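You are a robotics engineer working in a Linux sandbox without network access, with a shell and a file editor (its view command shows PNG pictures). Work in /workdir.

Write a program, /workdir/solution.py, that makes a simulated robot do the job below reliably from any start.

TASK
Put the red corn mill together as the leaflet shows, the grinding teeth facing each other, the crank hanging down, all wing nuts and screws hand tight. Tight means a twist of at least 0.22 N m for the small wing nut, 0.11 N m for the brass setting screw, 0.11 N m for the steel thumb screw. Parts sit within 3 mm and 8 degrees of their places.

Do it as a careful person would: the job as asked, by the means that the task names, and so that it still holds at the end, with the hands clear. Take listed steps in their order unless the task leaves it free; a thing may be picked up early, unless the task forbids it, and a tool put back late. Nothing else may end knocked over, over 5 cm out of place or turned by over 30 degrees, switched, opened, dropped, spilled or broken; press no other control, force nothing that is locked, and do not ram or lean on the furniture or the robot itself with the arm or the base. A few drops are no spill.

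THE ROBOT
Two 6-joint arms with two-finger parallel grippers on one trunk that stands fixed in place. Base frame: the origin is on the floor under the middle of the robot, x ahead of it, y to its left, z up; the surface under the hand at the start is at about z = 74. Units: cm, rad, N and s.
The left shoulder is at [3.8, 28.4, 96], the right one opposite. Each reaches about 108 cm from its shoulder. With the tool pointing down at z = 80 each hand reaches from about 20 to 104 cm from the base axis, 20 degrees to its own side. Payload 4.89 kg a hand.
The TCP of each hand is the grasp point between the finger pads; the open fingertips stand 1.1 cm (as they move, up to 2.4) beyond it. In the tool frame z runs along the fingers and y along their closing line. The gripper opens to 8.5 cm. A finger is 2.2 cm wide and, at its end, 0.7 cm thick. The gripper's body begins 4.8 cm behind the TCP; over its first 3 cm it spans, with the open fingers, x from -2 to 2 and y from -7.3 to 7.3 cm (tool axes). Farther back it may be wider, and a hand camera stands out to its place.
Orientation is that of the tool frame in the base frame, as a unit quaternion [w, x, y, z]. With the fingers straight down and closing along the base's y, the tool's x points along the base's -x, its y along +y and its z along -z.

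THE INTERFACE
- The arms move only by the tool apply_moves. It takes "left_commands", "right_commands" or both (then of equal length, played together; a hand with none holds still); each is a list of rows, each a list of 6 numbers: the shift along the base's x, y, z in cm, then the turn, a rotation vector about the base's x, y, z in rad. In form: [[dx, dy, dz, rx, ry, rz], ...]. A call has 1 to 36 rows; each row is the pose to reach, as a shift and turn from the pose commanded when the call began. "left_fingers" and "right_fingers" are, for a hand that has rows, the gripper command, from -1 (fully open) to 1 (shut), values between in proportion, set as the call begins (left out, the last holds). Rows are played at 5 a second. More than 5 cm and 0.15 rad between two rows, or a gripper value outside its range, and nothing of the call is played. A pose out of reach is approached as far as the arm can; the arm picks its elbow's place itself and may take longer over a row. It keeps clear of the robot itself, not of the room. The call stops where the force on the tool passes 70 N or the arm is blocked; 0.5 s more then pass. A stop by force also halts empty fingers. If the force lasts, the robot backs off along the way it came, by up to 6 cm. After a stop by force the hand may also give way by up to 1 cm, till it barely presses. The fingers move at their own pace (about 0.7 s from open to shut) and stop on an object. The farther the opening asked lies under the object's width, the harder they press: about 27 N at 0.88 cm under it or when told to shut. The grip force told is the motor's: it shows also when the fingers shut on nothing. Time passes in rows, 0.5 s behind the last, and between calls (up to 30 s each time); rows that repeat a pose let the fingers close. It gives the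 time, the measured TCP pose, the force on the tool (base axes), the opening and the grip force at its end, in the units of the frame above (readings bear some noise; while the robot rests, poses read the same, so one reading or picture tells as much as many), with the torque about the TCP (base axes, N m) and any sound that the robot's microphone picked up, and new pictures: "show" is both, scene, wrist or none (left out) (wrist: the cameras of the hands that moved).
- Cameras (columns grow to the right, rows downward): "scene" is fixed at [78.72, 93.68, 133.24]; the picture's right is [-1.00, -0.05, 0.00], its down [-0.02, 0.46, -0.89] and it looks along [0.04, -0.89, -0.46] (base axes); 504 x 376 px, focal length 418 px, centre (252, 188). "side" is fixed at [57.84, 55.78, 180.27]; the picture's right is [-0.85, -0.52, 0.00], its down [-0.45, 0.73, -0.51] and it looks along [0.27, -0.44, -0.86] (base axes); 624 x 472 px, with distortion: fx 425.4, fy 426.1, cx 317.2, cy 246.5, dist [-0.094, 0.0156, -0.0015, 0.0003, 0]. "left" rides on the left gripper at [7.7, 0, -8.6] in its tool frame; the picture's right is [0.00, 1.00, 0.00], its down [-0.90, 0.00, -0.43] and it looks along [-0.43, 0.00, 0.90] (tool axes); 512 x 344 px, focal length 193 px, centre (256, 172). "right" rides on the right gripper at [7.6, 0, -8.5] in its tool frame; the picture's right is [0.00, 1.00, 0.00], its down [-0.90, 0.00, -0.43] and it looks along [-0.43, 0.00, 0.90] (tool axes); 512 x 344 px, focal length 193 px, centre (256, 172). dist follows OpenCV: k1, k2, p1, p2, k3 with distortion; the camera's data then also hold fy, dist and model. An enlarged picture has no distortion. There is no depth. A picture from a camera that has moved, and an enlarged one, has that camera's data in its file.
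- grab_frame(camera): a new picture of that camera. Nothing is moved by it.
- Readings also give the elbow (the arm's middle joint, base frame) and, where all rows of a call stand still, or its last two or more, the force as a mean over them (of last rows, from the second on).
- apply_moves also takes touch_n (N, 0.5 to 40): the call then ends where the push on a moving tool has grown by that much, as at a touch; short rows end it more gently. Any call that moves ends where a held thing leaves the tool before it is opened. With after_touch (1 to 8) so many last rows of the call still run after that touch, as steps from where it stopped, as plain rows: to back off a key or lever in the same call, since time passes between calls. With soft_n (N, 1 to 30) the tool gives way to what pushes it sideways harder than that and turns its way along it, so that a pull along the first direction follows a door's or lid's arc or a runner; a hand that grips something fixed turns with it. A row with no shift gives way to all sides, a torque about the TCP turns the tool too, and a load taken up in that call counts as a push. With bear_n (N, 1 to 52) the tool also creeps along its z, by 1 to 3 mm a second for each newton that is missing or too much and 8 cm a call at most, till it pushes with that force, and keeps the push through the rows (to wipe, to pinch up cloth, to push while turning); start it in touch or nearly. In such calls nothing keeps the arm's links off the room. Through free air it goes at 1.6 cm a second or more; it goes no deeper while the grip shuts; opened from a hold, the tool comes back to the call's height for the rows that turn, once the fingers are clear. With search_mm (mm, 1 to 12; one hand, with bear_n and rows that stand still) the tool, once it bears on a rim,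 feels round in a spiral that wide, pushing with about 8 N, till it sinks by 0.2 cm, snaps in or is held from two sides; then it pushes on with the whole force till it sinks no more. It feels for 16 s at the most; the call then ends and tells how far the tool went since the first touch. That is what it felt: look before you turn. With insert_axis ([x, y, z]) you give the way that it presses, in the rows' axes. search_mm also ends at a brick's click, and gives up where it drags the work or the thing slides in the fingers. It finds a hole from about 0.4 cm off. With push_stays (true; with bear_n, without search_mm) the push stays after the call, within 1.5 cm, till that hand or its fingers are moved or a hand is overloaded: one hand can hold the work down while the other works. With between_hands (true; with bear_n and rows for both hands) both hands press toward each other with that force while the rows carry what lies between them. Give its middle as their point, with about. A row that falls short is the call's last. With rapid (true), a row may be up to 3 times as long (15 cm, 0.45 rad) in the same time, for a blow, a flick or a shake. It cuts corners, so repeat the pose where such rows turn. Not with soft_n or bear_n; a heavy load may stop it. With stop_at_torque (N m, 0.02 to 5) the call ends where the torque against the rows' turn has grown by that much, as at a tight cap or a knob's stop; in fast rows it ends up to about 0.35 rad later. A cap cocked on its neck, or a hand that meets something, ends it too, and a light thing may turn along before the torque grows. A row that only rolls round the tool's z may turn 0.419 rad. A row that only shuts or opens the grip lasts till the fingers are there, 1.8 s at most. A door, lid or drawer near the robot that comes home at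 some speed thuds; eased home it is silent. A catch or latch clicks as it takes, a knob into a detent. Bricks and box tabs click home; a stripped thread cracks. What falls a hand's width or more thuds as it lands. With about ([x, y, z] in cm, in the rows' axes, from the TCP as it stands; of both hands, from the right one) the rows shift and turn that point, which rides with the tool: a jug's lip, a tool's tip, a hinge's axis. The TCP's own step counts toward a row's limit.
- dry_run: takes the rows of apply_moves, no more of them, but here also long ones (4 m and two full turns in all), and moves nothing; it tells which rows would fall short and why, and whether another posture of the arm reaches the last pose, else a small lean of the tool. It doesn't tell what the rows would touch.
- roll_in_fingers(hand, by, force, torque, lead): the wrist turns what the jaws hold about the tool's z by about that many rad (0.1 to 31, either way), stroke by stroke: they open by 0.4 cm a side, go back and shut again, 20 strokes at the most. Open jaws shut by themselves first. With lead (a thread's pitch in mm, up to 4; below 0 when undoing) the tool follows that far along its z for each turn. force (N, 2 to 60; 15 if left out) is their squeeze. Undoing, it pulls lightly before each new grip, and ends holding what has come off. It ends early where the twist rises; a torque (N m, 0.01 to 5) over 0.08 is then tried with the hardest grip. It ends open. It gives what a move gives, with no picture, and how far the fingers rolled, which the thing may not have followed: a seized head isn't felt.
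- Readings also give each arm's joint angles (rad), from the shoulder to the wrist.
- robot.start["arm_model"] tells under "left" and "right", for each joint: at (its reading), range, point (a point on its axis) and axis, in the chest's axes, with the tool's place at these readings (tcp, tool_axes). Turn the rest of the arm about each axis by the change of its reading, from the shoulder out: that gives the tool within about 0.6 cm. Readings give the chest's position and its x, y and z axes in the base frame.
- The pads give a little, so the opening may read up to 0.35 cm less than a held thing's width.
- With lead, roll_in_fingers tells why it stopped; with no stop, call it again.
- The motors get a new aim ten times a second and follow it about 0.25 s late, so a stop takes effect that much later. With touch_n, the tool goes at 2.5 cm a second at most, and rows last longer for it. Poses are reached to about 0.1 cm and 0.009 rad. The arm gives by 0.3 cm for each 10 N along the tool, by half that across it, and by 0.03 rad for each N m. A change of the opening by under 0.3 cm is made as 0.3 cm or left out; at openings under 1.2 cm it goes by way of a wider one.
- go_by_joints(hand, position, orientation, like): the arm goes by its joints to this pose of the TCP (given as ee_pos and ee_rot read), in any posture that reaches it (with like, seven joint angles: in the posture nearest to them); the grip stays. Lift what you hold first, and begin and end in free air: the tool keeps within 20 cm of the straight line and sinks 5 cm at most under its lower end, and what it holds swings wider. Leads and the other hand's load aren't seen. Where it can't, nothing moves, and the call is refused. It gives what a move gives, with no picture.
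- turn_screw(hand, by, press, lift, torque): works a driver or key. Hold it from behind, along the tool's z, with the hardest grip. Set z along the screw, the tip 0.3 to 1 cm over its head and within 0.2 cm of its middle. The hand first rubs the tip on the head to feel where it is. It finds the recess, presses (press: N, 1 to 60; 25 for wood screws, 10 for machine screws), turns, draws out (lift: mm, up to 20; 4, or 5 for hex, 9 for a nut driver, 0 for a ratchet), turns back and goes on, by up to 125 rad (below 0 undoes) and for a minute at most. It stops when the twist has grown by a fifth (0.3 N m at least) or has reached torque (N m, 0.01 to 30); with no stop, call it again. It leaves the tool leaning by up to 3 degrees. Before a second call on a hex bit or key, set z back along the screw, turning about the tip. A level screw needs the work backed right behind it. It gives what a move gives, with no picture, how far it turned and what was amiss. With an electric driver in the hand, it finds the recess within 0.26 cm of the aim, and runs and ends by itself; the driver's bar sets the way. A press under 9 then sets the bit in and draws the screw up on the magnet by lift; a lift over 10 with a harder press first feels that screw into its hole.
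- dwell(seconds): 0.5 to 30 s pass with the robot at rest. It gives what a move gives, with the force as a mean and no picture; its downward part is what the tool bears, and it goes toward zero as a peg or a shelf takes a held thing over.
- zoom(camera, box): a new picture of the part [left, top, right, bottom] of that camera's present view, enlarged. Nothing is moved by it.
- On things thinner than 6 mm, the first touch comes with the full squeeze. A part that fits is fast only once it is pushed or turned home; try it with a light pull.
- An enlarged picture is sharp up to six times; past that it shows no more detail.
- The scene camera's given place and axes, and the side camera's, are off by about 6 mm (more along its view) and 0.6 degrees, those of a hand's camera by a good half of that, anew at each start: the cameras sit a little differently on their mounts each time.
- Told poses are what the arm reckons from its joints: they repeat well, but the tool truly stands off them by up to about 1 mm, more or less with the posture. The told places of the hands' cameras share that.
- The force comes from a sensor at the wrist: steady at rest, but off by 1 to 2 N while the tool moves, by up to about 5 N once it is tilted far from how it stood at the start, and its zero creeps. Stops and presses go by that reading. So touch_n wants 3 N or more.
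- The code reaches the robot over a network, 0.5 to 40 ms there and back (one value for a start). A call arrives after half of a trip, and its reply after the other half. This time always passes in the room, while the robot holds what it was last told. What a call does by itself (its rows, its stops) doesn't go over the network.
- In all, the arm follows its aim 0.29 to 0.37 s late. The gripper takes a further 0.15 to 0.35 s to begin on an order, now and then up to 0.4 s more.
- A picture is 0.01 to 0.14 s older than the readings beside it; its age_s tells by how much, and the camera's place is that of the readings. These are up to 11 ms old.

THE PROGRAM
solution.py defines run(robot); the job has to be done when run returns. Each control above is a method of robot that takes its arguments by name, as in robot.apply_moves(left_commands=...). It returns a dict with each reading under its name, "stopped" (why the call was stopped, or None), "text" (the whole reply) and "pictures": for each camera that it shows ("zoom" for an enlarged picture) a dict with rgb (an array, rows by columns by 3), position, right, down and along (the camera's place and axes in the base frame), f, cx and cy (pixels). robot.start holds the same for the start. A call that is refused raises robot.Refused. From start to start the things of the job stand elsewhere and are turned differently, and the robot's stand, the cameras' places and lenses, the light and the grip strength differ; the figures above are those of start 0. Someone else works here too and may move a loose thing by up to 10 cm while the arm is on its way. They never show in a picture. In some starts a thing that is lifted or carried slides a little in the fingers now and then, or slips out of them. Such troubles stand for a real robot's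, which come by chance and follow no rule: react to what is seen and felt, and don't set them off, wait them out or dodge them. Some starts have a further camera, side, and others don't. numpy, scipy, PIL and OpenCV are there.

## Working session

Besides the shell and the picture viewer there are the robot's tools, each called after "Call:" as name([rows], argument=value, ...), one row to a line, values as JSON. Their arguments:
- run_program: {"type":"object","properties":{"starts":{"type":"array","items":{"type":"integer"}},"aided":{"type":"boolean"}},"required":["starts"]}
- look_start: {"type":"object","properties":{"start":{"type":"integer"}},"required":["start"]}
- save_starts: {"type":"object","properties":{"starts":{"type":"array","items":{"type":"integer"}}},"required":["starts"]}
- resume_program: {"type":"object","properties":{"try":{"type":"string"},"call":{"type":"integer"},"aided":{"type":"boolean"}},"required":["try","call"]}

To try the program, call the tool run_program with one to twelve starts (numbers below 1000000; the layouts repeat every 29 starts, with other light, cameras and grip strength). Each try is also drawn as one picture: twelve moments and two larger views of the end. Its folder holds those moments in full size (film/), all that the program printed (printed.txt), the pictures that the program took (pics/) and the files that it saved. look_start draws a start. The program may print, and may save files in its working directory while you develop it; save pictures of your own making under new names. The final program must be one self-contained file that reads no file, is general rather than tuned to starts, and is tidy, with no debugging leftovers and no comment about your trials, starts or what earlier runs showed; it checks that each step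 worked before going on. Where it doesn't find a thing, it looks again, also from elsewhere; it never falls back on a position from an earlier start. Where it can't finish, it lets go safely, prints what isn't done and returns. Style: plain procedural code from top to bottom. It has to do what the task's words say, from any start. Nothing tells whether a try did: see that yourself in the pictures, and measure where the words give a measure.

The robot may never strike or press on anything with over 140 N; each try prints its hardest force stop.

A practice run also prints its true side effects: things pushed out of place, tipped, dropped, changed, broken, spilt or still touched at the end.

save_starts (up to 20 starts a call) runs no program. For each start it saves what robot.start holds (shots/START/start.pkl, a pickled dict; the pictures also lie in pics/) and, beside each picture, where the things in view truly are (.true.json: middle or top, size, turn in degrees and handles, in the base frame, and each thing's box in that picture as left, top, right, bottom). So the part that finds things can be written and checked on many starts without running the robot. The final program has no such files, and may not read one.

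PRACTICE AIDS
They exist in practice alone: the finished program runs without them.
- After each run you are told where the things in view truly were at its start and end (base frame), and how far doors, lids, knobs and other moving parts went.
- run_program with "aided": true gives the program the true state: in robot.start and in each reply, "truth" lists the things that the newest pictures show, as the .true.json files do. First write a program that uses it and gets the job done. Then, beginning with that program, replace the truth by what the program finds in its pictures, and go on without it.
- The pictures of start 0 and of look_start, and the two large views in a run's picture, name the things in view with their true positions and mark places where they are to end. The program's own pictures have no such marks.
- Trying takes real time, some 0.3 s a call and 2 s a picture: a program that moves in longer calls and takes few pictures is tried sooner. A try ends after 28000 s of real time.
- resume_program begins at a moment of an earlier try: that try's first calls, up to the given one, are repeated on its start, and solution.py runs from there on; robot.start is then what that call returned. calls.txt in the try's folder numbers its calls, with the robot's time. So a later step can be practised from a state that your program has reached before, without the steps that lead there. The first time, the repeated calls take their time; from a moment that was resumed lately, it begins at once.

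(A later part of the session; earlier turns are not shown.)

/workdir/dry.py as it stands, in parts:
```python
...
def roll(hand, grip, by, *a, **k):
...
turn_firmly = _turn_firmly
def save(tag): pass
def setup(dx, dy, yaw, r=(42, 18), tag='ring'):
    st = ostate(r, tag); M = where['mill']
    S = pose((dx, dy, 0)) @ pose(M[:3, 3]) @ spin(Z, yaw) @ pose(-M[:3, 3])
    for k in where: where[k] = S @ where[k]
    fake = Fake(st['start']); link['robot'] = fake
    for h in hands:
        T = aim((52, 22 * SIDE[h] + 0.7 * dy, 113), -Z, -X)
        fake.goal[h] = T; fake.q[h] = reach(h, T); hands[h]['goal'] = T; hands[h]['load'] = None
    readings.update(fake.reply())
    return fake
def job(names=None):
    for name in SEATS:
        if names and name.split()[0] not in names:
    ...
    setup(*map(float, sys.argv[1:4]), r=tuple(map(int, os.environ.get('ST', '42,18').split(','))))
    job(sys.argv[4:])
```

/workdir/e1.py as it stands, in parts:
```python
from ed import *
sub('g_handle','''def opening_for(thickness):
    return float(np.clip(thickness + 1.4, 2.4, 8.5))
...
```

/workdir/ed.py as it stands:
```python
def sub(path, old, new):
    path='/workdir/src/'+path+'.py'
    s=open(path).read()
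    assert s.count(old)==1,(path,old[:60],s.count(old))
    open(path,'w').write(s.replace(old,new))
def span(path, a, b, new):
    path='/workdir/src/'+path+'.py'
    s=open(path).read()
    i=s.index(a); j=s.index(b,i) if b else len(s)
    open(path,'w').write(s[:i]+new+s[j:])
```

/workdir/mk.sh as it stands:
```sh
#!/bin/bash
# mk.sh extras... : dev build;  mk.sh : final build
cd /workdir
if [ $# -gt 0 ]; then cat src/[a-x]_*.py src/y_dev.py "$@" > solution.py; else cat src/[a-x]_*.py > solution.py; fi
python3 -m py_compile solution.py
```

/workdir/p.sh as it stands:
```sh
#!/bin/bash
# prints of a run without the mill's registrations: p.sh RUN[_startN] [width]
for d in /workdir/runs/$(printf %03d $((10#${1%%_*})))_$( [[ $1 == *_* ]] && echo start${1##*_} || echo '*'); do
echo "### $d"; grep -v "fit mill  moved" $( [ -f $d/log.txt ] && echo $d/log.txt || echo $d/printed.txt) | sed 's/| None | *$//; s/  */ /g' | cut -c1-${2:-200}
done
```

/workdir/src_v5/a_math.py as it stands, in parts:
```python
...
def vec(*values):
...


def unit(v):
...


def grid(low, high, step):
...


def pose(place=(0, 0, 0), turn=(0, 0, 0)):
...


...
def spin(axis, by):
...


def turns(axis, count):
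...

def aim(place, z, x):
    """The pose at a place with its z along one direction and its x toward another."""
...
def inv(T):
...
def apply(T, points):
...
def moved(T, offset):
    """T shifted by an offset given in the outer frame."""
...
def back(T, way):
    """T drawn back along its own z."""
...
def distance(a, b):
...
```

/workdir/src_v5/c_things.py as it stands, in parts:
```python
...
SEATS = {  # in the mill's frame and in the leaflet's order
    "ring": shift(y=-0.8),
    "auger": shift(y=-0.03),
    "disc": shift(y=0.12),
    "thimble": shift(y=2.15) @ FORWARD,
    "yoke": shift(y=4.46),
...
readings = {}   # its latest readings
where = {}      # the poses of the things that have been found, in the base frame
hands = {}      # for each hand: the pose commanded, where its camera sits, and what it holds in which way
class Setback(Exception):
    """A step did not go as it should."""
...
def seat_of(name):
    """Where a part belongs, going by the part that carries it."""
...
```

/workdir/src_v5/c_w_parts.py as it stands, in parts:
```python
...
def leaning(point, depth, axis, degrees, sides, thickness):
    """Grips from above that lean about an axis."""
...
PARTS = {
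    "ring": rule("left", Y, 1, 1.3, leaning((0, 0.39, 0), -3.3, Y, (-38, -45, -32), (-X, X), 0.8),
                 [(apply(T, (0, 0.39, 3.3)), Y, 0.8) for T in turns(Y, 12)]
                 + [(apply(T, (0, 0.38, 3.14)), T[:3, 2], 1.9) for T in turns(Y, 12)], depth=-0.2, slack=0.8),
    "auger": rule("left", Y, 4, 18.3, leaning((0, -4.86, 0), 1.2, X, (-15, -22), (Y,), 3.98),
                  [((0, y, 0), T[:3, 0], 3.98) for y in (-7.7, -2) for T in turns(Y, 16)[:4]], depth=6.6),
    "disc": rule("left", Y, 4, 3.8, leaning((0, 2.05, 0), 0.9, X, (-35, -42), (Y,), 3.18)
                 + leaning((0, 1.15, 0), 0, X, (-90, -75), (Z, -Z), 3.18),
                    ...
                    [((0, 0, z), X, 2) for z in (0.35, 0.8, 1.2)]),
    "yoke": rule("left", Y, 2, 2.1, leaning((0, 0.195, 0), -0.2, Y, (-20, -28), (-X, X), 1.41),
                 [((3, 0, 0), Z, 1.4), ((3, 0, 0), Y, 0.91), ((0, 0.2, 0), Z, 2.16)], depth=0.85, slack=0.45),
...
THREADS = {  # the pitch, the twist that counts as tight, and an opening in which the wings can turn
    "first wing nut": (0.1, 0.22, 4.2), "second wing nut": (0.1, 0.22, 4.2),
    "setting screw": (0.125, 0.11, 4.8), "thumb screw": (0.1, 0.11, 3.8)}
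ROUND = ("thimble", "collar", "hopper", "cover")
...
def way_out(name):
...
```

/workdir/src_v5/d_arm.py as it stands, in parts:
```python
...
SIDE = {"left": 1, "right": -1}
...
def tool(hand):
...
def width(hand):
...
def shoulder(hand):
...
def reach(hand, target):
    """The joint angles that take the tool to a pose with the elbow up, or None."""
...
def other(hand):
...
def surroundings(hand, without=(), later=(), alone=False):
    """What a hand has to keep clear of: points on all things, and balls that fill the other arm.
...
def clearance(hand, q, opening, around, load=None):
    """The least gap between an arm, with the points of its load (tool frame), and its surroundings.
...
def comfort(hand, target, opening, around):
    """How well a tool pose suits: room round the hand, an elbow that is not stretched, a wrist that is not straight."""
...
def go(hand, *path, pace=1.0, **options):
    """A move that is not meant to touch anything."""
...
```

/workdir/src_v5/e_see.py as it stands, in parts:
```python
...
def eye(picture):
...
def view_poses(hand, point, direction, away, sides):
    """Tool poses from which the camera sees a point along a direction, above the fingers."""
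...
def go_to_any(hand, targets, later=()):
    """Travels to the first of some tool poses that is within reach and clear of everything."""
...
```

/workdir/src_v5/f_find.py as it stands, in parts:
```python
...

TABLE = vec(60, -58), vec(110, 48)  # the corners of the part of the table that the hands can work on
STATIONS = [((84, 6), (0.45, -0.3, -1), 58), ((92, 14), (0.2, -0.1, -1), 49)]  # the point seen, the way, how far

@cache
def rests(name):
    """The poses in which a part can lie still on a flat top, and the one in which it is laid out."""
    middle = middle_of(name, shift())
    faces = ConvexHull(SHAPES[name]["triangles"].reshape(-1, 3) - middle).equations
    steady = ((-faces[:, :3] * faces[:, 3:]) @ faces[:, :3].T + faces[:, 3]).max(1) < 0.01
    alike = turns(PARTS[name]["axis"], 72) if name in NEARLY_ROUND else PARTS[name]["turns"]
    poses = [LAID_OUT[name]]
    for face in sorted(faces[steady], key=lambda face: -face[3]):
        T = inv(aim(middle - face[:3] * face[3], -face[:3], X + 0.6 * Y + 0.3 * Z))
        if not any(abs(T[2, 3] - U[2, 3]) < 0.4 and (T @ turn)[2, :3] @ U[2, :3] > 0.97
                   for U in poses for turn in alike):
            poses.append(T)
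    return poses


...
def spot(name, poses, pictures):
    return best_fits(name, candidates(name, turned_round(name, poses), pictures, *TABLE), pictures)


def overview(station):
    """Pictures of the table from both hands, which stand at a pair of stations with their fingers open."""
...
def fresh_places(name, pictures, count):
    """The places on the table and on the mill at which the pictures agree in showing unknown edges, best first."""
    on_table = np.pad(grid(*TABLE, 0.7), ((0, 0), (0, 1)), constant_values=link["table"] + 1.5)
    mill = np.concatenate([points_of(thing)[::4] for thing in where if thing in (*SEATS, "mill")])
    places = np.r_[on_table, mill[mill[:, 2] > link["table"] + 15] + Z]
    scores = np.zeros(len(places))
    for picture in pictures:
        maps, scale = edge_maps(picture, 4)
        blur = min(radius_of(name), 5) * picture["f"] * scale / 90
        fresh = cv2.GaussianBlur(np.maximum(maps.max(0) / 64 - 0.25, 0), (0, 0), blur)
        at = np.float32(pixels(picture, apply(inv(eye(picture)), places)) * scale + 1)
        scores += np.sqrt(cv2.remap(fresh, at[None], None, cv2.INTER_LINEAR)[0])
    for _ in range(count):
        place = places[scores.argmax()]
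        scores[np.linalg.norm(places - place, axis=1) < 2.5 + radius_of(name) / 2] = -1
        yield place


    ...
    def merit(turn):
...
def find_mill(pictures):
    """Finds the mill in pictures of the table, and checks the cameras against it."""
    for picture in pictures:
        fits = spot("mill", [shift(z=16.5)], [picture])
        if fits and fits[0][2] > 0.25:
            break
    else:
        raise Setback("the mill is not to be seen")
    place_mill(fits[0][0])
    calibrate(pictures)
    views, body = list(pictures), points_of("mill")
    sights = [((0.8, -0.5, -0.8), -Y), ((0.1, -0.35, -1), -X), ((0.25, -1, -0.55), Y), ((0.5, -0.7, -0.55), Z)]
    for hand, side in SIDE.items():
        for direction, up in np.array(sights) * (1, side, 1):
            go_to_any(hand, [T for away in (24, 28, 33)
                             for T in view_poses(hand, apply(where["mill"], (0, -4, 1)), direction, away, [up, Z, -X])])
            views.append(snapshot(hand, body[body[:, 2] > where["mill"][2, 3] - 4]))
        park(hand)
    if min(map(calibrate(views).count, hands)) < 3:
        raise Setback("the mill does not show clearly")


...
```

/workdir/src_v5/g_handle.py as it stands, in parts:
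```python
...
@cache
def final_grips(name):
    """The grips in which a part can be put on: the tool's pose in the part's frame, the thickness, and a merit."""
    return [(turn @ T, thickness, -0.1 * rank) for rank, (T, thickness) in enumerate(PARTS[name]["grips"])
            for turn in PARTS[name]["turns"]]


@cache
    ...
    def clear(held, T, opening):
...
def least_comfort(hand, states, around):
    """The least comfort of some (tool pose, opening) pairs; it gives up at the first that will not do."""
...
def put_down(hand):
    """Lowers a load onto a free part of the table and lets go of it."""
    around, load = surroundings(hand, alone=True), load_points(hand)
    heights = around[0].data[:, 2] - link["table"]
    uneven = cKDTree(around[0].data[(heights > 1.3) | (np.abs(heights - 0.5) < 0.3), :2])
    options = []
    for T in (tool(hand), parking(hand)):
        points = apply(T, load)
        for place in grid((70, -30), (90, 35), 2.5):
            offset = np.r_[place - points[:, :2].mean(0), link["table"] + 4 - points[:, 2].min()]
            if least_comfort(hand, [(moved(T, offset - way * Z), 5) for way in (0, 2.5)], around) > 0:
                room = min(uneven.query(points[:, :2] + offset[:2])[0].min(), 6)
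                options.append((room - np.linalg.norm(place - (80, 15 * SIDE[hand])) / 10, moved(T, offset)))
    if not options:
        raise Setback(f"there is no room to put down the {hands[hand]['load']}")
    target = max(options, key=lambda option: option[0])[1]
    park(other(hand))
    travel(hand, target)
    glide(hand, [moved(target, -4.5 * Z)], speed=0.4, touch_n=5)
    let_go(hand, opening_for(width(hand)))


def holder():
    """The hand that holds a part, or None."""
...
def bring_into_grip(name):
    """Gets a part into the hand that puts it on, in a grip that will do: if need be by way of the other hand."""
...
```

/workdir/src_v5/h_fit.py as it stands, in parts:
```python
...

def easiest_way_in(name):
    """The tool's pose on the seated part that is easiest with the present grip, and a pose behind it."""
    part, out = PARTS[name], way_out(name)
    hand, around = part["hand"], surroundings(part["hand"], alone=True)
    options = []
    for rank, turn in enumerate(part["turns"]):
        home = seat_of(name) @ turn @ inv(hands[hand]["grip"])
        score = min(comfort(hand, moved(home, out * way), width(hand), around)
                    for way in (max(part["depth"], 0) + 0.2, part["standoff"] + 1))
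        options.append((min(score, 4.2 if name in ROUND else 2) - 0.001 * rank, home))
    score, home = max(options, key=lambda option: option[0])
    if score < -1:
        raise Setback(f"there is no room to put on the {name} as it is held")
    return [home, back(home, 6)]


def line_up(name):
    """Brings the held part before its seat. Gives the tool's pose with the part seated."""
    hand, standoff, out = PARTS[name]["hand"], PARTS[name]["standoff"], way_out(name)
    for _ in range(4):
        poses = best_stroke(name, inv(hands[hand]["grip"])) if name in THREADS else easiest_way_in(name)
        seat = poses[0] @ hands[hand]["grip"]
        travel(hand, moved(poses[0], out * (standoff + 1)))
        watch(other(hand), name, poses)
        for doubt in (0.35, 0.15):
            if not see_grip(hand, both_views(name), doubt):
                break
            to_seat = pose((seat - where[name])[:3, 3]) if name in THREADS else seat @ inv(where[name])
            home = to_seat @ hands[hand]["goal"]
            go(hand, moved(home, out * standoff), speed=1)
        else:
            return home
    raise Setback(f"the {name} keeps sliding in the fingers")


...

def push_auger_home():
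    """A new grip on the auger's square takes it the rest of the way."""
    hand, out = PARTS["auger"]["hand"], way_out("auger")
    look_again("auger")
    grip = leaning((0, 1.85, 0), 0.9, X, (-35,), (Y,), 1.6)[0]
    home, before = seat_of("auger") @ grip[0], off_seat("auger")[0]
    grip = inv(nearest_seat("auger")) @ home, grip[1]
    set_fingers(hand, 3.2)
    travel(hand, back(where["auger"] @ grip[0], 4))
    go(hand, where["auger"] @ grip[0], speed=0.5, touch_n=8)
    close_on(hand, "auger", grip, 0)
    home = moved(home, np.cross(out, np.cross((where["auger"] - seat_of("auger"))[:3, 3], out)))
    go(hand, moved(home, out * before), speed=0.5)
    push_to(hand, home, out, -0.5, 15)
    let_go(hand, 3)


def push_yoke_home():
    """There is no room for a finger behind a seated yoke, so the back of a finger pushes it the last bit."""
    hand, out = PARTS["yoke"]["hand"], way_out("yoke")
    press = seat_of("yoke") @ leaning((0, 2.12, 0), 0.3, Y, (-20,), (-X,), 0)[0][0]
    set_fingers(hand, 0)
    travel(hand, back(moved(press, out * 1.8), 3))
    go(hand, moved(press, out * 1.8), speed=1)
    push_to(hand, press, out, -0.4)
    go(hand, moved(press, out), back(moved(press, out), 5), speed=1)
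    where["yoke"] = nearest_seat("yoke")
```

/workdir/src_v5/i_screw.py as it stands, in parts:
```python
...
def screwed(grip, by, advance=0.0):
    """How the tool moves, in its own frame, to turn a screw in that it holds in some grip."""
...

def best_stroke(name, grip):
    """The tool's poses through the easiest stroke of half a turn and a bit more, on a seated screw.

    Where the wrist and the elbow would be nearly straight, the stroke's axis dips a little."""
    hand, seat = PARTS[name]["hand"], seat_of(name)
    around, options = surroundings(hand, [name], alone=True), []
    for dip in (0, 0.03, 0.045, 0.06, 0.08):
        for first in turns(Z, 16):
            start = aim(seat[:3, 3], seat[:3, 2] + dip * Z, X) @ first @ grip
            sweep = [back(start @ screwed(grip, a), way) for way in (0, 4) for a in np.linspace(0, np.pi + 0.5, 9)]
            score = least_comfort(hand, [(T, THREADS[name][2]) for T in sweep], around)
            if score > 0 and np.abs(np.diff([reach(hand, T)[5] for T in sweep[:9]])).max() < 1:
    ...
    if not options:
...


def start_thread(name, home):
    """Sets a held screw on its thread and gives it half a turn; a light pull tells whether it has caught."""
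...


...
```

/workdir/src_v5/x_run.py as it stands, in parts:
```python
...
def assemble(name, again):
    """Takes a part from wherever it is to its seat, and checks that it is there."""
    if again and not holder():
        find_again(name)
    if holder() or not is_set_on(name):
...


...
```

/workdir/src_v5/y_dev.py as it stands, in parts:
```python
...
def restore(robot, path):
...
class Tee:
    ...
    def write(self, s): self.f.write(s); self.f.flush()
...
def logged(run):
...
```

```bash
cd /workdir; python3 - <<'EOF'
from ed import *
# --- survey relative to the mill
sub('f_find', '''TABLE = vec(60, -58), vec(110, 48)  # the corners of the part of the table that the hands can work on
''', '''IN_REACH = vec(60, -45), vec(110, 45)  # the corners of the rectangle in which the hands could work on a mill
''')
sub('f_find', '''@cache
def rests(name):''', '''def table_corners():
    """The corners of the part of the table that is searched."""
    return where["mill"][:2, 3] + vec((-25.5, -58), (24.5, 48)) if "mill" in where else IN_REACH


@cache
def rests(name):''')
sub('f_find', 'pictures, *TABLE), pictures)', 'pictures, *table_corners()), pictures)')
sub('f_find', 'grid(*TABLE, 0.7)', 'grid(*table_corners(), 0.7)')
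sub('f_find', '''            go_to_any(hand, [T for away in (24, 28, 33)
                             for T in view_poses(hand, apply(where["mill"], (0, -4, 1)), direction, away, [up, Z, -X])])
''', '''            outward = unit((where["mill"] - shoulder(hand))[:3, 3])
            go_to_any(hand, (T for lean in (0, 0.4, 0.8, 1.6) for away in (24, 28, 33) for T in view_poses(
                hand, apply(where["mill"], (0, -4, 1)), direction + lean * outward, away, [up, Z, -X])))
''')
sub('g_handle', '''        for place in grid((70, -30), (90, 35), 2.5):
''', '''        for place in where["mill"][:2, 3] + grid((-15, -30), (5, 35), 2.5):
''')
sub('g_handle', 'np.linalg.norm(place - (80, 15 * SIDE[hand])) / 10', 'np.linalg.norm(place - (80, 15 * SIDE[hand])) / 10')
# --- grips that work at the seat
sub('g_handle', '''@cache
def final_grips(name):
    """The grips in which a part can be put on: the tool's pose in the part's frame, the thickness, and a merit."""
    return [(turn @ T, thickness, -0.1 * rank) for rank, (T, thickness) in enumerate(PARTS[name]["grips"])
            for turn in PARTS[name]["turns"]]
''', '''def in_easy_reach(hand, *poses):
    """Whether a hand gets to some tool poses without stretching its elbow."""
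    return all(q is not None and q[2] > 0.33 for q in (reach(hand, T) for T in poses))


def workable_grips(name, hand):
    """Those of a part's grips in which a hand reaches all the way to its seat."""
    part = PARTS[name]
    if name in THREADS:
        return [grip for grip in part["grips"] if strokes(name, hand, grip[0])]
    seats = [[moved(seat_of(name) @ turn, way_out(name) * way) for way in (part["depth"], part["standoff"] + 1)]
             for turn in part["turns"]]
    return [grip for grip in part["grips"] if any(
        in_easy_reach(hand, *(seats[k] @ grip[0])) and (seats[k][0] @ grip[0])[2, 2] < 0.1 for k in range(len(seats)))]


@cache
def final_grips(name):
    """The grips in which a part can be put on: the tool's pose in the part's frame, the thickness, and a merit."""
    grips = workable_grips(name, PARTS[name]["hand"])
    return [(turn @ T, thickness, -0.1 * rank) for rank, (T, thickness) in enumerate(grips)
            for turn in PARTS[name]["turns"]]
''')
span('i_screw', 'def best_stroke(', 'def start_thread(', '''def strokes(name, hand, grip):
    """Strokes of half a turn and a bit more on a seated screw: how well each suits, and the tool's poses through it.

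    Where the wrist and the elbow would be nearly straight, the stroke's axis dips away from the shoulder."""
    seat, around, options = seat_of(name), surroundings(hand, [name], alone=True), []
    for dip in (0, 0.03, 0.045, 0.06, 0.08, *np.arange(0.11, 0.27, 0.03)):
        for first in turns(Z, 16) if dip < 0.1 or not options else ():
            start = aim(seat[:3, 3], seat[:3, 2] + dip * (Z - seat[2, 2] * X), X) @ first @ grip
            sweep = [back(start @ screwed(grip, a), way) for way in (0, 4) for a in np.linspace(0, np.pi + 0.5, 9)]
            score = least_comfort(hand, [(T, THREADS[name][2]) for T in sweep], around)
            if score > 0 and np.abs(np.diff([reach(hand, T)[5] for T in sweep[:9]])).max() < 1:
                options.append((score + 0.2 * start[0, 0] - 6 * dip, sweep[::2]))
    return options


def best_stroke(name, grip):
    options = strokes(name, PARTS[name]["hand"], grip)
    if not options:
        raise Setback(f"there is no room to turn the {name}")
    return max(options, key=lambda option: option[0])[1]


''')
sub('x_run', '''    if again and not holder():
''', '''    if not again and not workable_grips(name, PARTS[name]["hand"]):
        PARTS[name]["hand"] = other(PARTS[name]["hand"])
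    if again and not holder():
''')
sub('c_w_parts', 'leaning((0, -4.86, 0), 1.2, X, (-15, -22), (Y,), 3.98),', 'leaning((0, -4.86, 0), 1.2, X, (-15, -22, -35, -46), (Y,), 3.98),')
sub('c_w_parts', 'X, (-35, -42), (Y,), 3.18)', 'X, (-35, -42, -50), (Y,), 3.18)')
sub('c_w_parts', 'Y, (-20, -28), (-X, X), 1.41)', 'Y, (-20, -28, -36), (-X, X), 1.41)')
sub('h_fit', '''    grip = leaning((0, 1.85, 0), 0.9, X, (-35,), (Y,), 1.6)[0]
''', '''    grip = first_in_reach("auger", leaning((0, 1.85, 0), 0.9, X, (-35, -45, -55, -20), (Y,), 1.6))
''')
sub('h_fit', '''    press = seat_of("yoke") @ leaning((0, 2.12, 0), 0.3, Y, (-20,), (-X,), 0)[0][0]
''', '''    press = seat_of("yoke") @ first_in_reach("yoke", leaning((0, 2.12, 0), 0.3, Y, (-20, -30, -40), (-X,), 0))[0]
''')
sub('h_fit', '''def push_auger_home():''', '''def first_in_reach(name, grips):
    """The first of some grips on a seated part that its hand reaches easily."""
    return max(grips, key=lambda grip: in_easy_reach(PARTS[name]["hand"], seat_of(name) @ grip[0]))


def push_auger_home():''')
EOF
python3 - <<'EOF'
s = open('/workdir/dry.py').read()
s = s.replace("def save(tag): pass", '''def save(tag): pass
_glide = glide
def glide(hand, path, **k):
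    if traceback.extract_stack()[-2].name == 'start_thread' and k.get('touch_n') == 5 and distance(path[0], tool(hand)) > 0.45 and (path[0] - tool(hand))[:3, 3] @ way_out(hands[hand]['load']) > 0: return 'touch'
    return _glide(hand, path, **k)
def sights():
    global spot, calibrate
    keep = dict(where); where.clear()
    spot = lambda *a: [(keep['mill'], [1], 1)]
    calibrate = lambda views: (print('   eyes', [(p['hand'][0], eye(p)[:3, 2].round(1).tolist()) for p in views[2:]]), [p['hand'] for p in views])[1]
    try: find_mill([overview(s) for s in STATIONS][0])
    except Setback as e: print('   SETBACK', e)
    where.update(keep)''')
s = s.replace("    job(sys.argv[4:])", "    if not sys.argv[4:] or 'survey' in sys.argv: sights()\n    job(sys.argv[4:])")
open('/workdir/dry.py', 'w').write(s)
EOF
(time python3 dry.py 0 0 0) > v/d2.txt 2>&1 & (time python3 dry.py 0 -20 0) > v/d1.txt 2>&1; wait; diff <(grep -v cpu v/d0.txt) <(grep -v cpu v/d2.txt) | cut -c1-250; echo; cat v/d1.txt | cut -c1-250
```

```text
0a1,2
>    eyes []
>    eyes [('l', [0.7, -0.2, -0.7]), ('l', [0.0, -0.1, -1.0]), ('l', [0.1, -0.9, -0.3]), ('l', [0.7, -0.6, -0.5]), ('r', [0.7, 0.2, -0.7]), ('r', [0.0, 0.1, -1.0]), ('r', [0.1, 0.9, -0.3]), ('r', [0.4, 0.6, -0.7])]
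27c29,30
<    SETBACK the first wing nut has not caught its thread ['assemble', 'set_on', 'start_thread']
---
>    let go left z [-0. -1.  0.] q [-0.06  1.09  0.89  0.36  0.06 -1.62] gap 0.90 off [0.17 0.   0.  ]
> the first wing nut takes a twist of 0.60 N m
31c34,36
<    SETBACK the second wing nut has not caught its thread ['assemble', 'set_on', 'start_thread']
---
>    let go left z [-0.   -1.   -0.08] q [-0.05  1.19  0.74  1.33  0.09 -0.6 ] gap 0.91 off [0.17 0.01 0.08]
> the second wing nut takes a twist of 0.60 N m
> the first wing nut takes a twist of 0.60 N m
35c40,41
<    SETBACK the setting screw has not caught its thread ['assemble', 'set_on', 'start_thread']
---
>    let go left z [-0.   -1.   -0.03] q [-0.06  1.12  0.83  0.8   0.07 -1.15] gap 1.14 off [0.16 0.   0.03]
> the setting screw takes a twist of 0.60 N m
47c53,54
<    SETBACK the thumb screw has not caught its thread ['assemble', 'set_on', 'start_thread']
---
>    let go right z [-0. -0. -1.] q [0.16 0.91 0.7  1.61 1.57 0.95] gap -0.38 off [0.17 0.   0.02]
> the thumb screw takes a twist of 0.60 N m
61,63c68,70
< real	1m10.380s
< user	1m9.309s
< sys	0m0.917s
---
> real	1m43.986s
> user	1m42.882s
> sys	0m0.726s

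   eyes []
   eyes [('l', [0.8, -0.3, -0.6]), ('l', [0.4, -0.4, -0.8]), ('l', [0.2, -0.7, -0.6]), ('l', [0.4, -0.6, -0.7]), ('r', [0.7, 0.2, -0.7]), ('r', [0.0, 0.1, -1.0]), ('r', [0.1, 0.9, -0.3]), ('r', [0.4, 0.6, -0.7])]
== ring
   close left tries 2 z [ 0.62  0.   -0.79] x [-0.79 -0.01 -0.62]
   views [('r', '131/313', [0.3, 0.3, -0.9]), ('l', '275/340', [0.9, 0.0, -0.4])] q [0.63 1.11 0.63 2.29 1.94 0.52]
   let go left z [ 0.61 -0.   -0.79] q [0.64 1.15 0.54 2.24 1.94 0.53] gap -0.40 off [-0.2  0.   0. ]
   cpu 7
== auger
   close left tries 2 z [-0.02 -0.38 -0.93] x [-0.01  0.93 -0.38]
   SETBACK there is no room to put on the auger as it is held ['assemble', 'set_on', 'line_up', 'easiest_way_in']
   cpu 6
== disc
   close left tries 2 z [ 0.   -0.58 -0.82] x [-0.    0.82 -0.58]
   SETBACK there is no room to put on the disc as it is held ['assemble', 'set_on', 'line_up', 'easiest_way_in']
   cpu 4
== thimble
   close left tries 2 z [ 0.   -0.71 -0.71] x [ 0.    0.71 -0.71]
   views [('r', '79/91', [0.1, 0.1, -1.0]), ('l', '109/109', [0.5, -0.3, -0.8])] q [0.33 1.04 1.01 2.79 0.98 1.92]
   let go left z [ 0.35 -0.71 -0.61] q [0.35 1.07 0.95 2.77 0.99 1.94] gap -0.29 off [-0.3  0.   0. ]
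   cpu 13
== yoke
   close left tries 2 z [ 0.46 -0.01 -0.89] x [-0.89 -0.01 -0.46]
   views [('r', '188/307', [0.3, 0.5, -0.8]), ('l', '433/433', [0.8, 0.0, -0.6])] q [0.53 1.09 0.63 2.14 1.81 0.48]
   let go left z [ 0.47 -0.   -0.88] q [0.54 1.12 0.56 2.11 1.81 0.49] gap 0.03 off [0.85 0.   0.  ]
   cpu 3
== first wing nut
   close left tries 2 z [-0. -0. -1.] x [ 0.02 -1.    0.  ]
   views [('r', '84/94', [0.1, 0.1, -1.0]), ('l', '145/204', [0.2, -0.9, -0.5])] q [0.19 1.35 0.81 3.35 0.21 2.37]
   let go left z [-0.   -1.   -0.08] q [ 0.2   1.37  0.77  3.35  0.22 -0.75] gap 0.55 off [0.17 0.01 0.08]
the first wing nut takes a twist of 0.60 N m
   cpu 5
== second wing nut
   close left tries 2 z [-0. -0. -1.] x [ 0.03 -1.    0.  ]
   views [('r', '81/92', [0.1, 0.1, -1.0]), ('l', '145/204', [-0.0, -0.8, -0.6])] q [0.18 1.47 0.32 2.39 0.31 2.19]
   let go left z [-0.   -0.97 -0.25] q [ 0.19  1.51  0.24  2.37  0.31 -0.92] gap 0.91 off [0.17 0.03 0.25]
the second wing nut takes a twist of 0.60 N m
the first wing nut takes a twist of 0.60 N m
   cpu 6
== setting screw
   close left tries 0 z [ 0.5  -0.   -0.87] x [-0.87 -0.   -0.5 ]
   views [('r', '189/189', [-0.3, 1.0, 0.1]), ('l', '246/246', [0.5, -0.8, -0.2])] q [0.31 1.18 1.   3.62 0.44 1.9 ]
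   close right tries 0 z [ 0.12  0.99 -0.06] x [ 0.89 -0.13 -0.44]
   views [('l', '163/167', [0.4, -0.9, -0.1]), ('r', '183/245', [0.0, 0.8, -0.5])] q [-0.27  0.69  1.37  0.96  0.29  0.41]
   close left tries 2 z [ 0.01 -0.99 -0.13] x [-1.   -0.   -0.04]
   views [('r', '100/115', [0.1, 0.1, -1.0]), ('l', '171/216', [0.2, -0.9, -0.5])] q [0.16 1.5  0.47 3.1  0.18 2.31]
   let go left z [-0.   -1.   -0.08] q [ 0.19  1.57  0.34  3.08  0.2  -0.78] gap 0.66 off [0.16 0.01 0.08]
the setting screw takes a twist of 0.60 N m
   cpu 20
== collar
   close right tries 2 z [ 0.25  0.43 -0.87] x [0.43 0.75 0.5 ]
   views [('l', '79/95', [0.4, -0.2, -0.9]), ('r', '276/276', [0.1, 1.0, -0.0])] q [-0.46  0.84  1.5   2.34  0.26 -2.68]
   let go right z [ 0.43  0.87 -0.25] q [-0.4   0.87  1.53  2.62  0.26 -2.45] gap 0.76 off [-0.3  0.   0. ]
   cpu 7
== crank
   close right tries 2 z [-0.5  -0.03 -0.86] x [-0.86 -0.02  0.5 ]
   views [('l', '160/283', [0.4, -0.2, -0.9]), ('r', '553/711', [1.0, -0.0, -0.1])] q [-0.18  0.84  1.8   3.68  1.42 -0.09]
   let go right z [ 0.86 -0.   -0.5 ] q [-0.12  0.85  1.79  3.68  1.47 -0.06] gap 0.49 off [-0.3  0.   0. ]
   cpu 5
== thumb screw
   close right tries 2 z [ 0. -0. -1.] x [ 0.  1. -0.]
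   views [('l', '55/99', [0.2, -0.5, -0.8]), ('r', '112/156', [-0.3, 0.3, -0.9])] q [-0.09  0.77  0.9   1.67  1.57 -2.44]
   let go right z [-0. -0. -1.] q [-0.09  0.78  0.94  1.71  1.57  0.7 ] gap -0.38 off [0.17 0.   0.02]
the thumb screw takes a twist of 0.60 N m
   cpu 10
== guard
   close right tries 2 z [ 0.   -0.37 -0.93] x [-0.01  0.93 -0.37]
   views [('l', '239/296', [-0.0, -1.0, -0.3]), ('r', '384/460', [-0.0, -0.7, -0.7])] q [0.22 0.99 0.45 1.37 1.91 1.8 ]
   let go right z [-0.   -0.34 -0.94] q [0.22 0.98 0.54 1.44 1.91 1.8 ] gap 0.27 off [-0.3  0.   0. ]
   cpu 3
== hopper
   close right tries 2 z [ 0.   -0.01 -1.  ] x [ 0.86  0.51 -0.  ]
   views [('l', '637/724', [0.3, -0.5, -0.8]), ('r', '1067/1266', [-0.0, -0.4, -0.9])] q [0.04 0.63 0.9  1.52 1.57 1.61]
   let go right z [-0. -0. -1.] q [0.04 0.63 0.97 1.59 1.57 1.61] gap 2.24 off [-0.3  0.   0. ]
   cpu 4
== cover
   close right tries 2 z [ 0.57  0.01 -0.82] x [-0.82 -0.01 -0.57]
   views [('l', '326/422', [0.4, -0.2, -0.9]), ('r', '637/684', [0.4, 0.8, -0.5])] q [-0.15  0.55  1.15  1.95  1.01 -1.12]
   let go right z [ 0.28  0.49 -0.82] q [-0.15  0.55  1.19  1.99  1.01 -1.12] gap 2.77 off [-0.3  0.   0. ]
   cpu 7

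real	1m42.258s
user	1m40.495s
sys	0m0.614s
```

```bash
cd /workdir; cat > t9.py <<'EOF'
__name__ = 'x'
exec(open('/workdir/dry.py').read())
setup(0, -20, 0)
for n in list(SEATS)[:5]: where[n] = seat_of(n)
for name in ('first wing nut', 'second wing nut', 'setting screw'):
    seat = seat_of(name); grip = PARTS[name]['grips'][0][0]; around = surroundings('left', [name], alone=True)
    print(name)
    for yaw in (-0.05, 0, 0.05, 0.1, 0.15, 0.2, 0.3):
        row = []
        for dip in (0, 0.03, 0.06, 0.09, 0.12, 0.15, 0.18, 0.21, 0.24, 0.27):
            T = aim(seat[:3, 3], seat[:3, 2] + dip * Z - yaw * X, Z) @ grip
            q = reach('left', T)
            row.append('     -    ' if q is None else f"{q[2]:.2f}/{min(clearance('left', reach('left', back(T, w)), 4.2, around) for w in (0, 4)):5.2f}")
        print(f'  yaw {yaw:5}', *row)
    where[name] = seat
EOF
python3 t9.py
```

```text
first wing nut
  yaw -0.05      -          -     0.67/-0.09 0.78/ 1.20 0.86/ 1.18 0.92/ 1.16 0.96/ 1.14 0.98/ 1.12 1.00/ 1.10 1.02/ 1.08
  yaw     0      -          -     0.70/-0.35 0.79/ 1.03 0.87/ 1.31 0.92/ 1.29 0.97/ 1.27 1.00/ 1.25 1.02/ 1.23 1.04/ 1.21
  yaw  0.05      -          -     0.75/-0.38 0.83/ 0.94 0.89/ 1.41 0.94/ 1.39 0.98/ 1.37 1.02/ 1.35 1.04/ 1.33 1.06/ 1.31
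  yaw   0.1      -          -          -     0.87/ 0.86 0.92/ 1.51 0.97/ 1.49 1.01/ 1.47 1.04/ 1.45 1.06/ 1.43 1.09/ 1.41
  yaw  0.15      -          -          -     0.91/ 0.60 0.96/ 1.56 1.00/ 1.56 1.03/ 1.55 1.06/ 1.55 1.09/ 1.53 1.11/ 1.51
  yaw   0.2      -          -          -          -     1.00/ 1.40 1.03/ 1.53 1.07/ 1.52 1.09/ 1.52 1.12/ 1.52 1.14/ 1.51
  yaw   0.3      -          -          -          -          -     1.10/ 1.48 1.13/ 1.47 1.15/ 1.47 1.17/ 1.47 1.19/ 1.47
second wing nut
  yaw -0.05      -          -          -          -          -          -          -          -          -          -    
  yaw     0      -          -          -          -          -          -          -          -     0.17/ 1.30 0.24/ 1.28
  yaw  0.05      -          -          -          -          -          -          -          -     0.26/ 1.15 0.32/ 1.13
  yaw   0.1      -          -          -          -          -          -          -     0.24/ 1.02 0.33/ 1.00 0.39/ 0.99
  yaw  0.15      -          -          -          -          -          -     0.22/ 0.88 0.33/ 0.87 0.40/ 0.86 0.45/ 0.84
  yaw   0.2      -          -          -          -          -     0.21/ 0.75 0.33/ 0.74 0.41/ 0.72 0.46/ 0.71 0.51/ 0.70
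  yaw   0.3      -          -          -          -          -     0.43/ 0.47 0.49/ 0.45 0.54/ 0.44 0.58/ 0.43 0.61/ 0.42
setting screw
  yaw -0.05      -          -          -     0.37/ 0.61 0.52/ 0.61 0.60/ 0.62 0.65/ 0.62 0.69/ 0.63 0.71/ 0.64 0.72/ 0.66
  yaw     0      -          -          -     0.39/ 0.85 0.52/ 0.85 0.61/ 0.85 0.67/ 0.86 0.71/ 0.86 0.74/ 0.87 0.76/ 0.89
  yaw  0.05      -          -     0.28/-0.41 0.45/ 0.61 0.56/ 0.61 0.64/ 0.61 0.69/ 0.62 0.74/ 0.63 0.77/ 0.64 0.80/ 0.65
  yaw   0.1      -          -          -     0.52/ 0.37 0.61/ 0.38 0.68/ 0.38 0.73/ 0.39 0.77/ 0.40 0.80/ 0.41 0.83/ 0.43
  yaw  0.15      -          -          -     0.60/ 0.17 0.67/ 0.18 0.72/ 0.18 0.77/ 0.19 0.81/ 0.20 0.84/ 0.22 0.87/ 0.23
  yaw   0.2      -          -          -          -     0.72/ 0.01 0.77/ 0.02 0.81/ 0.03 0.85/ 0.04 0.88/ 0.06 0.90/ 0.08
  yaw   0.3      -          -          -          -          -     0.86/-0.27 0.89/-0.26 0.92/-0.24 0.95/-0.23 0.97/-0.21
```

```bash
cd /workdir; python3 - <<'EOF'
from ed import *
span('g_handle', 'def in_easy_reach(', '@cache\ndef final_grips(', '''def in_easy_reach(hand, *poses):
    """Whether a hand gets to some tool poses without stretching its elbow."""
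    return all(q is not None and q[2] > 0.33 for q in (reach(hand, T) for T in poses))


def ways_in(name, hand, grip, thickness):
    """The ways in which a hand can seat a part in some grip: how well each suits, and tool poses that it takes."""
    part, out = PARTS[name], way_out(name)
    if name in THREADS:
        return strokes(name, hand, grip)
    around, options = surroundings(hand, [name], alone=True), []
    for rank, turn in enumerate(part["turns"]):
        home = seat_of(name) @ turn @ grip
        ends = [moved(home, out * way) for way in (max(part["depth"], 0) + 0.2, part["standoff"] + 1)]
        score = min(comfort(hand, T, thickness, around) for T in ends) - 2 * (not in_easy_reach(hand, *ends))
        if score > -1:
            options.append((min(score, 4.2 if name in ROUND else 2) - 0.001 * rank, [home, back(home, 6)]))
    return options


def workable_grips(name):
    """Those of a part's grips in which its hand can seat it with ease."""
    hand = PARTS[name]["hand"]
    return [grip for grip in PARTS[name]["grips"] if any(score > 1 for score, _ in ways_in(name, hand, *grip))]


''')
sub('g_handle', '''    grips = workable_grips(name, PARTS[name]["hand"])
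    return [(turn @ T, thickness, -0.1 * rank) for rank, (T, thickness) in enumerate(grips)
''', '''    return [(turn @ T, thickness, -0.1 * rank) for rank, (T, thickness) in enumerate(workable_grips(name))
''')
sub('x_run', 'workable_grips(name, PARTS[name]["hand"])', 'workable_grips(name)')
span('h_fit', 'def easiest_way_in(', 'def line_up(', '''def easiest_way_in(name, grip, thickness):
    """The tool's pose on the seated part that is easiest in some grip, and the poses that follow it."""
    options = ways_in(name, PARTS[name]["hand"], grip, thickness)
    if not options:
        raise Setback(f"there is no room to put on the {name} as it is held")
    return max(options, key=lambda option: option[0])[1]


''')
sub('h_fit', 'best_stroke(name, inv(hands[hand]["grip"])) if name in THREADS else easiest_way_in(name)', 'easiest_way_in(name, inv(hands[hand]["grip"]), width(hand))')
span('i_screw', 'def best_stroke(', 'def start_thread(', '')
sub('i_screw', 'best_stroke(name, grip)', 'easiest_way_in(name, grip, thickness)')
EOF
cat > t10.py <<'EOF'
__name__ = 'x'
exec(open('/workdir/dry.py').read())
for dy in (0, -20, 20):
    setup(0, dy, 0); print('dy', dy)
    for name in SEATS:
        for hand in (PARTS[name]['hand'], other(PARTS[name]['hand'])):
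            print(f'  {name:16} {hand:6}', [round(float(max([s for s, _ in ways_in(name, hand, *g)], default=-9)), 1) for g in PARTS[name]['grips']])
        where[name] = seat_of(name)
EOF
python3 t10.py
cat > x7.py <<'EOF'
def run(robot):
    restore(robot, "/workdir/runs/042_start19/state_first.pkl")
    name = "first wing nut"; hand = "left"; out = way_out(name)
    bring_into_grip(name)
    home = line_up(name)
    grip = inv(hands[hand]["grip"])
    def depth(): return round(float((tool(hand) - home)[:3, 3] @ out), 2)
    for dip, by in ((0, 0.0), (0, 0.4), (0, 0.8), (0, 1.2), (0, 1.6), (0, 2.2), (0.1, 1.6), (0.17, 3.1), (0.25, 3.1)):
        N = home @ inv(grip); H = pose(N[:3, 3] + 0.65 * out) @ spin(X, dip) @ pose(-N[:3, 3] - 0.65 * out) @ home
        go(hand, moved(H, 1.1 * out), speed=0.5)
        glide(hand, [moved(H, 0.3 * out)], speed=0.17, touch_n=5); d0 = depth(); F0 = readings["left_force"]
        if by: r = roll(hand, grip, by, 0.13, 0.1 + 0.5 / by, stop_at_torque=0.3)
        else: r = None
        turned = tool(hand); d1 = depth(); F1, T1 = readings["left_force"], readings["left_torque"]
        glide(hand, [moved(turned, 0.5 * out)], speed=0.2, touch_n=5); pulled = distance(tool(hand), turned)
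        print("!! dip", dip, "by", by, "depth", d0, d1, "pulled", round(pulled, 2), F0, F1, T1, (r or "")[:40])
        if pulled < 0.35:
            glide(hand, [turned], speed=0.3)
            roll(hand, grip, -by - 0.25, 0.13, 0.2)
            t = tool(hand); glide(hand, [moved(t, 0.5 * out)], speed=0.2, touch_n=5); print("   undone", round(distance(tool(hand), t), 2))
            if distance(tool(hand), t) < 0.35: return
        else:
            roll(hand, grip, -by, 0.13) if by else None
run = logged(run)
EOF
./mk.sh x7.py
```

```text
dy 0
  ring             left   [2.0, 2.0, 2.0, 2.0, 2.0, 2.0]
  ring             right  [2.0, 2.0, 2.0, 2.0, 2.0, 2.0]
  auger            left   [2.0, 2.0, 2.0, 2.0]
  auger            right  [-9.0, -9.0, -9.0, -9.0]
  disc             left   [2.0, 2.0, 2.0, -9.0, -9.0, 2.0, 2.0]
  disc             right  [-9.0, -9.0, -9.0, -9.0, -9.0, -9.0, -9.0]
  thimble          left   [3.6, 3.6, 3.6, 3.6, 3.6, 3.6, 3.6, 3.6, 3.6, 3.6, 0.9]
  thimble          right  [-9.0, -9.0, -9.0, -9.0, -9.0, -9.0, -9.0, -9.0, -9.0, -9.0, -9.0]
  yoke             left   [1.3, 1.0, 1.3, 0.9, 1.2, 0.8]
  yoke             right  [1.3, 1.0, 1.3, 1.0, 1.2, 1.0]
  first wing nut   left   [4.1]
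  first wing nut   right  [-9.0]
  second wing nut  left   [3.6]
  second wing nut  right  [-9.0]
  setting screw    left   [3.6]
  setting screw    right  [-9.0]
  collar           right  [3.6, 3.6, 3.6, 3.6, 3.5, 3.5, 3.5, 3.5]
  collar           left   [-9.0, -9.0, -9.0, -9.0, -9.0, -9.0, -9.0, -9.0]
  crank            right  [2.0, 2.0]
  crank            left   [2.0, 2.0]
  thumb screw      right  [4.1]
  thumb screw      left   [-9.0]
  guard            left   [2.0, 2.0]
  guard            right  [-9.0, -9.0]
  hopper           right  [3.9, 3.9, 4.2, 4.2, 4.2, 4.2]
  hopper           left   [-9.0, -9.0, 4.1, 4.1, 3.9, 4.1]
  cover            right  [4.2, 4.2, 4.2, 4.2]
  cover            left   [4.2, 4.1, 4.2, 4.2]
dy -20
  ring             left   [2.0, 2.0, 2.0, 2.0, 2.0, 2.0]
  ring             right  [2.0, -9.0, 2.0, -9.0, 2.0, -9.0]
  auger            left   [-9.0, -9.0, -9.0, 2.0]
  auger            right  [-9.0, -9.0, -9.0, -9.0]
  disc             left   [-9.0, 2.0, 2.0, -9.0, -9.0, 2.0, 2.0]
  disc             right  [-9.0, -9.0, -9.0, -9.0, -9.0, -9.0, -9.0]
  thimble          left   [3.5, 3.5, 3.6, 3.6, 3.6, 3.6, 3.6, 3.6, 3.6, 3.6, -9.0]
  thimble          right  [-9.0, -9.0, 1.1, 1.3, 3.6, 3.6, 3.6, 3.6, 3.6, 3.6, -9.0]
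  yoke             left   [-9.0, -9.0, 1.0, 0.9, 1.2, 1.0]
  yoke             right  [1.3, -9.0, 1.3, -9.0, 1.2, -9.0]
  first wing nut   left   [3.2]
  first wing nut   right  [-9.0]
  second wing nut  left   [2.1]
  second wing nut  right  [-9.0]
  setting screw    left   [2.8]
  setting screw    right  [-9.0]
  collar           right  [3.6, 3.6, 3.6, 3.6, 3.5, 3.5, 3.5, 3.5]
  collar           left   [-9.0, -9.0, -9.0, -9.0, -9.0, -9.0, -9.0, -9.0]
  crank            right  [2.0, 2.0]
  crank            left   [-9.0, -9.0]
  thumb screw      right  [4.3]
  thumb screw      left   [-9.0]
  guard            left   [-9.0, -9.0]
  guard            right  [2.0, 1.7]
  hopper           right  [4.2, 4.2, 4.2, 4.2, 4.2, 4.2]
  hopper           left   [-9.0, -9.0, -9.0, -9.0, -9.0, -9.0]
  cover            right  [4.2, 4.2, 4.2, 4.2]
  cover            left   [-9.0, -9.0, -9.0, -9.0]
dy 20
  ring             left   [2.0, -9.0, 2.0, -9.0, 2.0, -9.0]
  ring             right  [2.0, 2.0, 2.0, 2.0, -9.0, -9.0]
  auger            left   [2.0, 2.0, 2.0, 2.0]
  auger            right  [-9.0, -9.0, -9.0, -9.0]
  disc             left   [2.0, 2.0, 2.0, 2.0, 2.0, 2.0, 2.0]
  disc             right  [-9.0, -9.0, -9.0, -9.0, -9.0, -9.0, -9.0]
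  thimble          left   [3.6, 3.6, 3.6, 3.6, 3.6, 3.6, 3.6, 3.6, 3.6, 3.6, 3.5]
  thimble          right  [-9.0, -9.0, -9.0, -9.0, -9.0, -9.0, -9.0, -9.0, -9.0, -9.0, -9.0]
  yoke             left   [1.3, -9.0, 1.3, -9.0, 1.2, -9.0]
  yoke             right  [-9.0, -9.0, -9.0, -9.0, -9.0, -9.0]
  first wing nut   left   [4.4]
  first wing nut   right  [-9.0]
  second wing nut  left   [2.8]
  second wing nut  right  [-9.0]
  setting screw    left   [3.7]
  setting screw    right  [-9.0]
  collar           right  [3.4, 3.4, 3.6, 3.6, 3.5, 3.5, 3.5, 3.5]
  collar           left   [-9.0, -9.0, -9.0, -9.0, -9.0, -9.0, 3.5, 3.5]
  crank            right  [2.0, 2.0]
  crank            left   [2.0, 2.0]
  thumb screw      right  [2.6]
  thumb screw      left   [3.6]
  guard            left   [2.0, 2.0]
  guard            right  [-9.0, -9.0]
  hopper           right  [-9.0, -9.0, 1.7, 1.5, 1.6, 1.7]
  hopper           left   [4.1, 4.1, 4.2, 4.2, 4.2, 4.2]
  cover            right  [4.0, 3.8, 4.2, 4.0]
  cover            left   [4.2, 4.2, 4.2, 4.2]
```

Call:
resume_program(try="042_start19", call=232, aided=true)

```text
start 19: the program ran to its end; ended at 619 s after 75 calls; force stops 0; side effects: pm nut is still touched; picture: runs/046_start19/film.png
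truly, at the start (base frame, cm): notched grinding ring middle [80.5, 34.9, 79.0], turned 90.0 degrees; feed auger middle [70.2, 27.4, 77.8], turned 0.0 degrees; hubbed grinding disc middle [80.5, 28.6, 79.1], turned 90.0 degrees; brass thrust thimble middle [73.4, -0.1, 75.8], turned -103.0 degrees; bridge yoke middle [81.4, 22.9, 76.1], turned 95.0 degrees; brass shaft collar middle [76.2, -8.2, 75.4], turned -104.0 degrees; mill crank middle [72.9, -26.9, 75.4], turned -65.0 degrees; arched plate guard middle [70.5, 5.0, 77.6], turned -90.0 degrees; funnel hopper middle [70.8, -46.2, 79.4], turned -106.0 degrees; wooden hopper cover middle [94.5, -29.0, 76.0], turned -60.0 degrees; small wing nut middle [90.6, 36.9, 75.9], turned -104.0 degrees; small wing nut middle [88.2, 30.5, 75.9], turned -90.0 degrees; brass setting screw middle [91.5, 24.2, 77.2], turned -90.0 degrees; steel thumb screw middle [70.5, -14.5, 77.2], turned -90.0 degrees
truly, at the end (base frame, cm): notched grinding ring middle [85.5, -0.1, 90.4], turned 0.0 degrees; feed auger middle [85.5, -6.6, 90.4], turned 170.0 degrees; hubbed grinding disc middle [85.5, 1.4, 90.4], turned 171.0 degrees; brass thrust thimble middle [85.5, 3.3, 90.4], turned 180.0 degrees; bridge yoke middle [85.5, 5.0, 90.4], turned 90.0 degrees; brass shaft collar middle [76.2, -8.2, 75.4], turned -104.0 degrees; mill crank middle [72.9, -26.9, 75.4], turned -65.0 degrees; arched plate guard middle [70.5, 5.0, 77.6], turned -90.0 degrees; funnel hopper middle [70.8, -46.2, 79.4], turned -106.0 degrees; wooden hopper cover middle [94.5, -29.0, 76.0], turned -60.0 degrees; small wing nut middle [79.8, 7.7, 90.6], turned 0.0 degrees; small wing nut middle [88.2, 30.5, 75.9], turned -90.0 degrees; brass setting screw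 middle [91.5, 24.2, 77.2], turned -90.0 degrees; steel thumb screw middle [70.5, -14.5, 77.2], turned -90.0 degrees; corn mill leaflet middle [109.1, 28.7, 87.3], turned -86.0 degrees
!! dip 0 by 1.2 depth 0.72 0.7 pulled 0.01 [4.1, 3.3, 1.4] [6.8, 4.5, 0.3] [0.09, 0.05, -0.3] 
!! dip 0 by 1.6 depth 0.72 0.69 pulled 0.01 [4.6, 3.2, 1.2] [6.4, 3.1, -0.4] [0.09, 0.04, -0.47] 
!! dip 0 by 2.2 depth 0.74 0.68 pulled 0.01 [4.2, 3.5, 1.8] [1.7, 5.8, -2.8] [0.21, 0.04, -0.68] 
!! dip 0.1 by 1.6 depth 0.79 0.8 pulled 0.59 [4.0, 2.4, 1.3] [4.9, 3.0, -1.5] [0.15, 0.06, -0.56] 
!! dip 0.17 by 3.1 depth 0.81 0.82 pulled 0.56 [3.9, 1.0, 1.0] [7.0, 3.2, -2.8] [0.29, 0.08, -0.5] 
!! dip 0.25 by 3.1 depth 0.91 0.92 pulled 0.53 [3.9, 2.7, 1.5] [3.8, 4.8, 0.8] [0.03, 0.1, -0.35]
```

```bash
cd /workdir; ./p.sh 45 260
```

```text
### /workdir/runs/045_*grep: /workdir/runs/045_*/printed.txt: No such file or directory
```

```bash
cd /workdir; ./p.sh 46 260
```

```text
### /workdir/runs/046_start19
 #236 fit first wing nut at [90.64 36.86 75.11] moved [0.11 0.06 0.01] 0.048 found [0.92 0.51] [163]
 #238 fit first wing nut at [90.67 36.84 75.09] moved [ 0.03 -0.02 -0.01] 0.001 found [0.92 0.9 0.52] [164]
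 #240 fit first wing nut at [90.68 36.83 75.08] moved [ 0.01 -0. -0.01] 0.002 found [0.92 0.59] [165]
 #241 close left first wing nut w=0.44 of 0.45 tries 2 grip [0. 0. 3.6] [3.14 0. 0. ] z [ 0. 0. -1.]
 #247 fit first wing nut off seat [-0.01 2.07 0.07] [-0.004 0.005 0.002] moved [-0.1 0.06 -0.01] 0.006 found [0.85 0.71 0.45] [167]
 #250 fit first wing nut off seat [ 0.02 1.14 -0.04] [-0.002 0.025 0.004] moved [-0.1 0.04 0.01] 0.023 found [0.84 0.6 0.46] [169]
!! dip 0 by 0.0 depth 0.66 0.66 pulled 0.02 [3.9, 3.1, 1.4] [3.9, 3.1, 1.4] [0.21, 0.02, -0.58] 
 undone 0.54
!! dip 0 by 0.4 depth 0.69 0.68 pulled 0.0 [3.6, 2.9, 0.4] [6.2, 3.5, 1.5] [0.12, 0.04, -0.52] 
 undone 0.46
!! dip 0 by 0.8 depth 0.7 0.68 pulled 0.0 [4.1, 2.7, 1.2] [5.9, 3.5, 2.7] [0.12, 0.04, -0.57] 
 undone 0.49
!! dip 0 by 1.2 depth 0.72 0.7 pulled 0.01 [4.1, 3.3, 1.4] [6.8, 4.5, 0.3] [0.09, 0.05, -0.3] 
 undone 0.5
!! dip 0 by 1.6 depth 0.72 0.69 pulled 0.01 [4.6, 3.2, 1.2] [6.4, 3.1, -0.4] [0.09, 0.04, -0.47] 
 undone 0.51
!! dip 0 by 2.2 depth 0.74 0.68 pulled 0.01 [4.2, 3.5, 1.8] [1.7, 5.8, -2.8] [0.21, 0.04, -0.68] 
 undone 0.46
!! dip 0.1 by 1.6 depth 0.79 0.8 pulled 0.59 [4.0, 2.4, 1.3] [4.9, 3.0, -1.5] [0.15, 0.06, -0.56] 
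!! dip 0.17 by 3.1 depth 0.81 0.82 pulled 0.56 [3.9, 1.0, 1.0] [7.0, 3.2, -2.8] [0.29, 0.08, -0.5] 
!! dip 0.25 by 3.1 depth 0.91 0.92 pulled 0.53 [3.9, 2.7, 1.5] [3.8, 4.8, 0.8] [0.03, 0.1, -0.35] 
```

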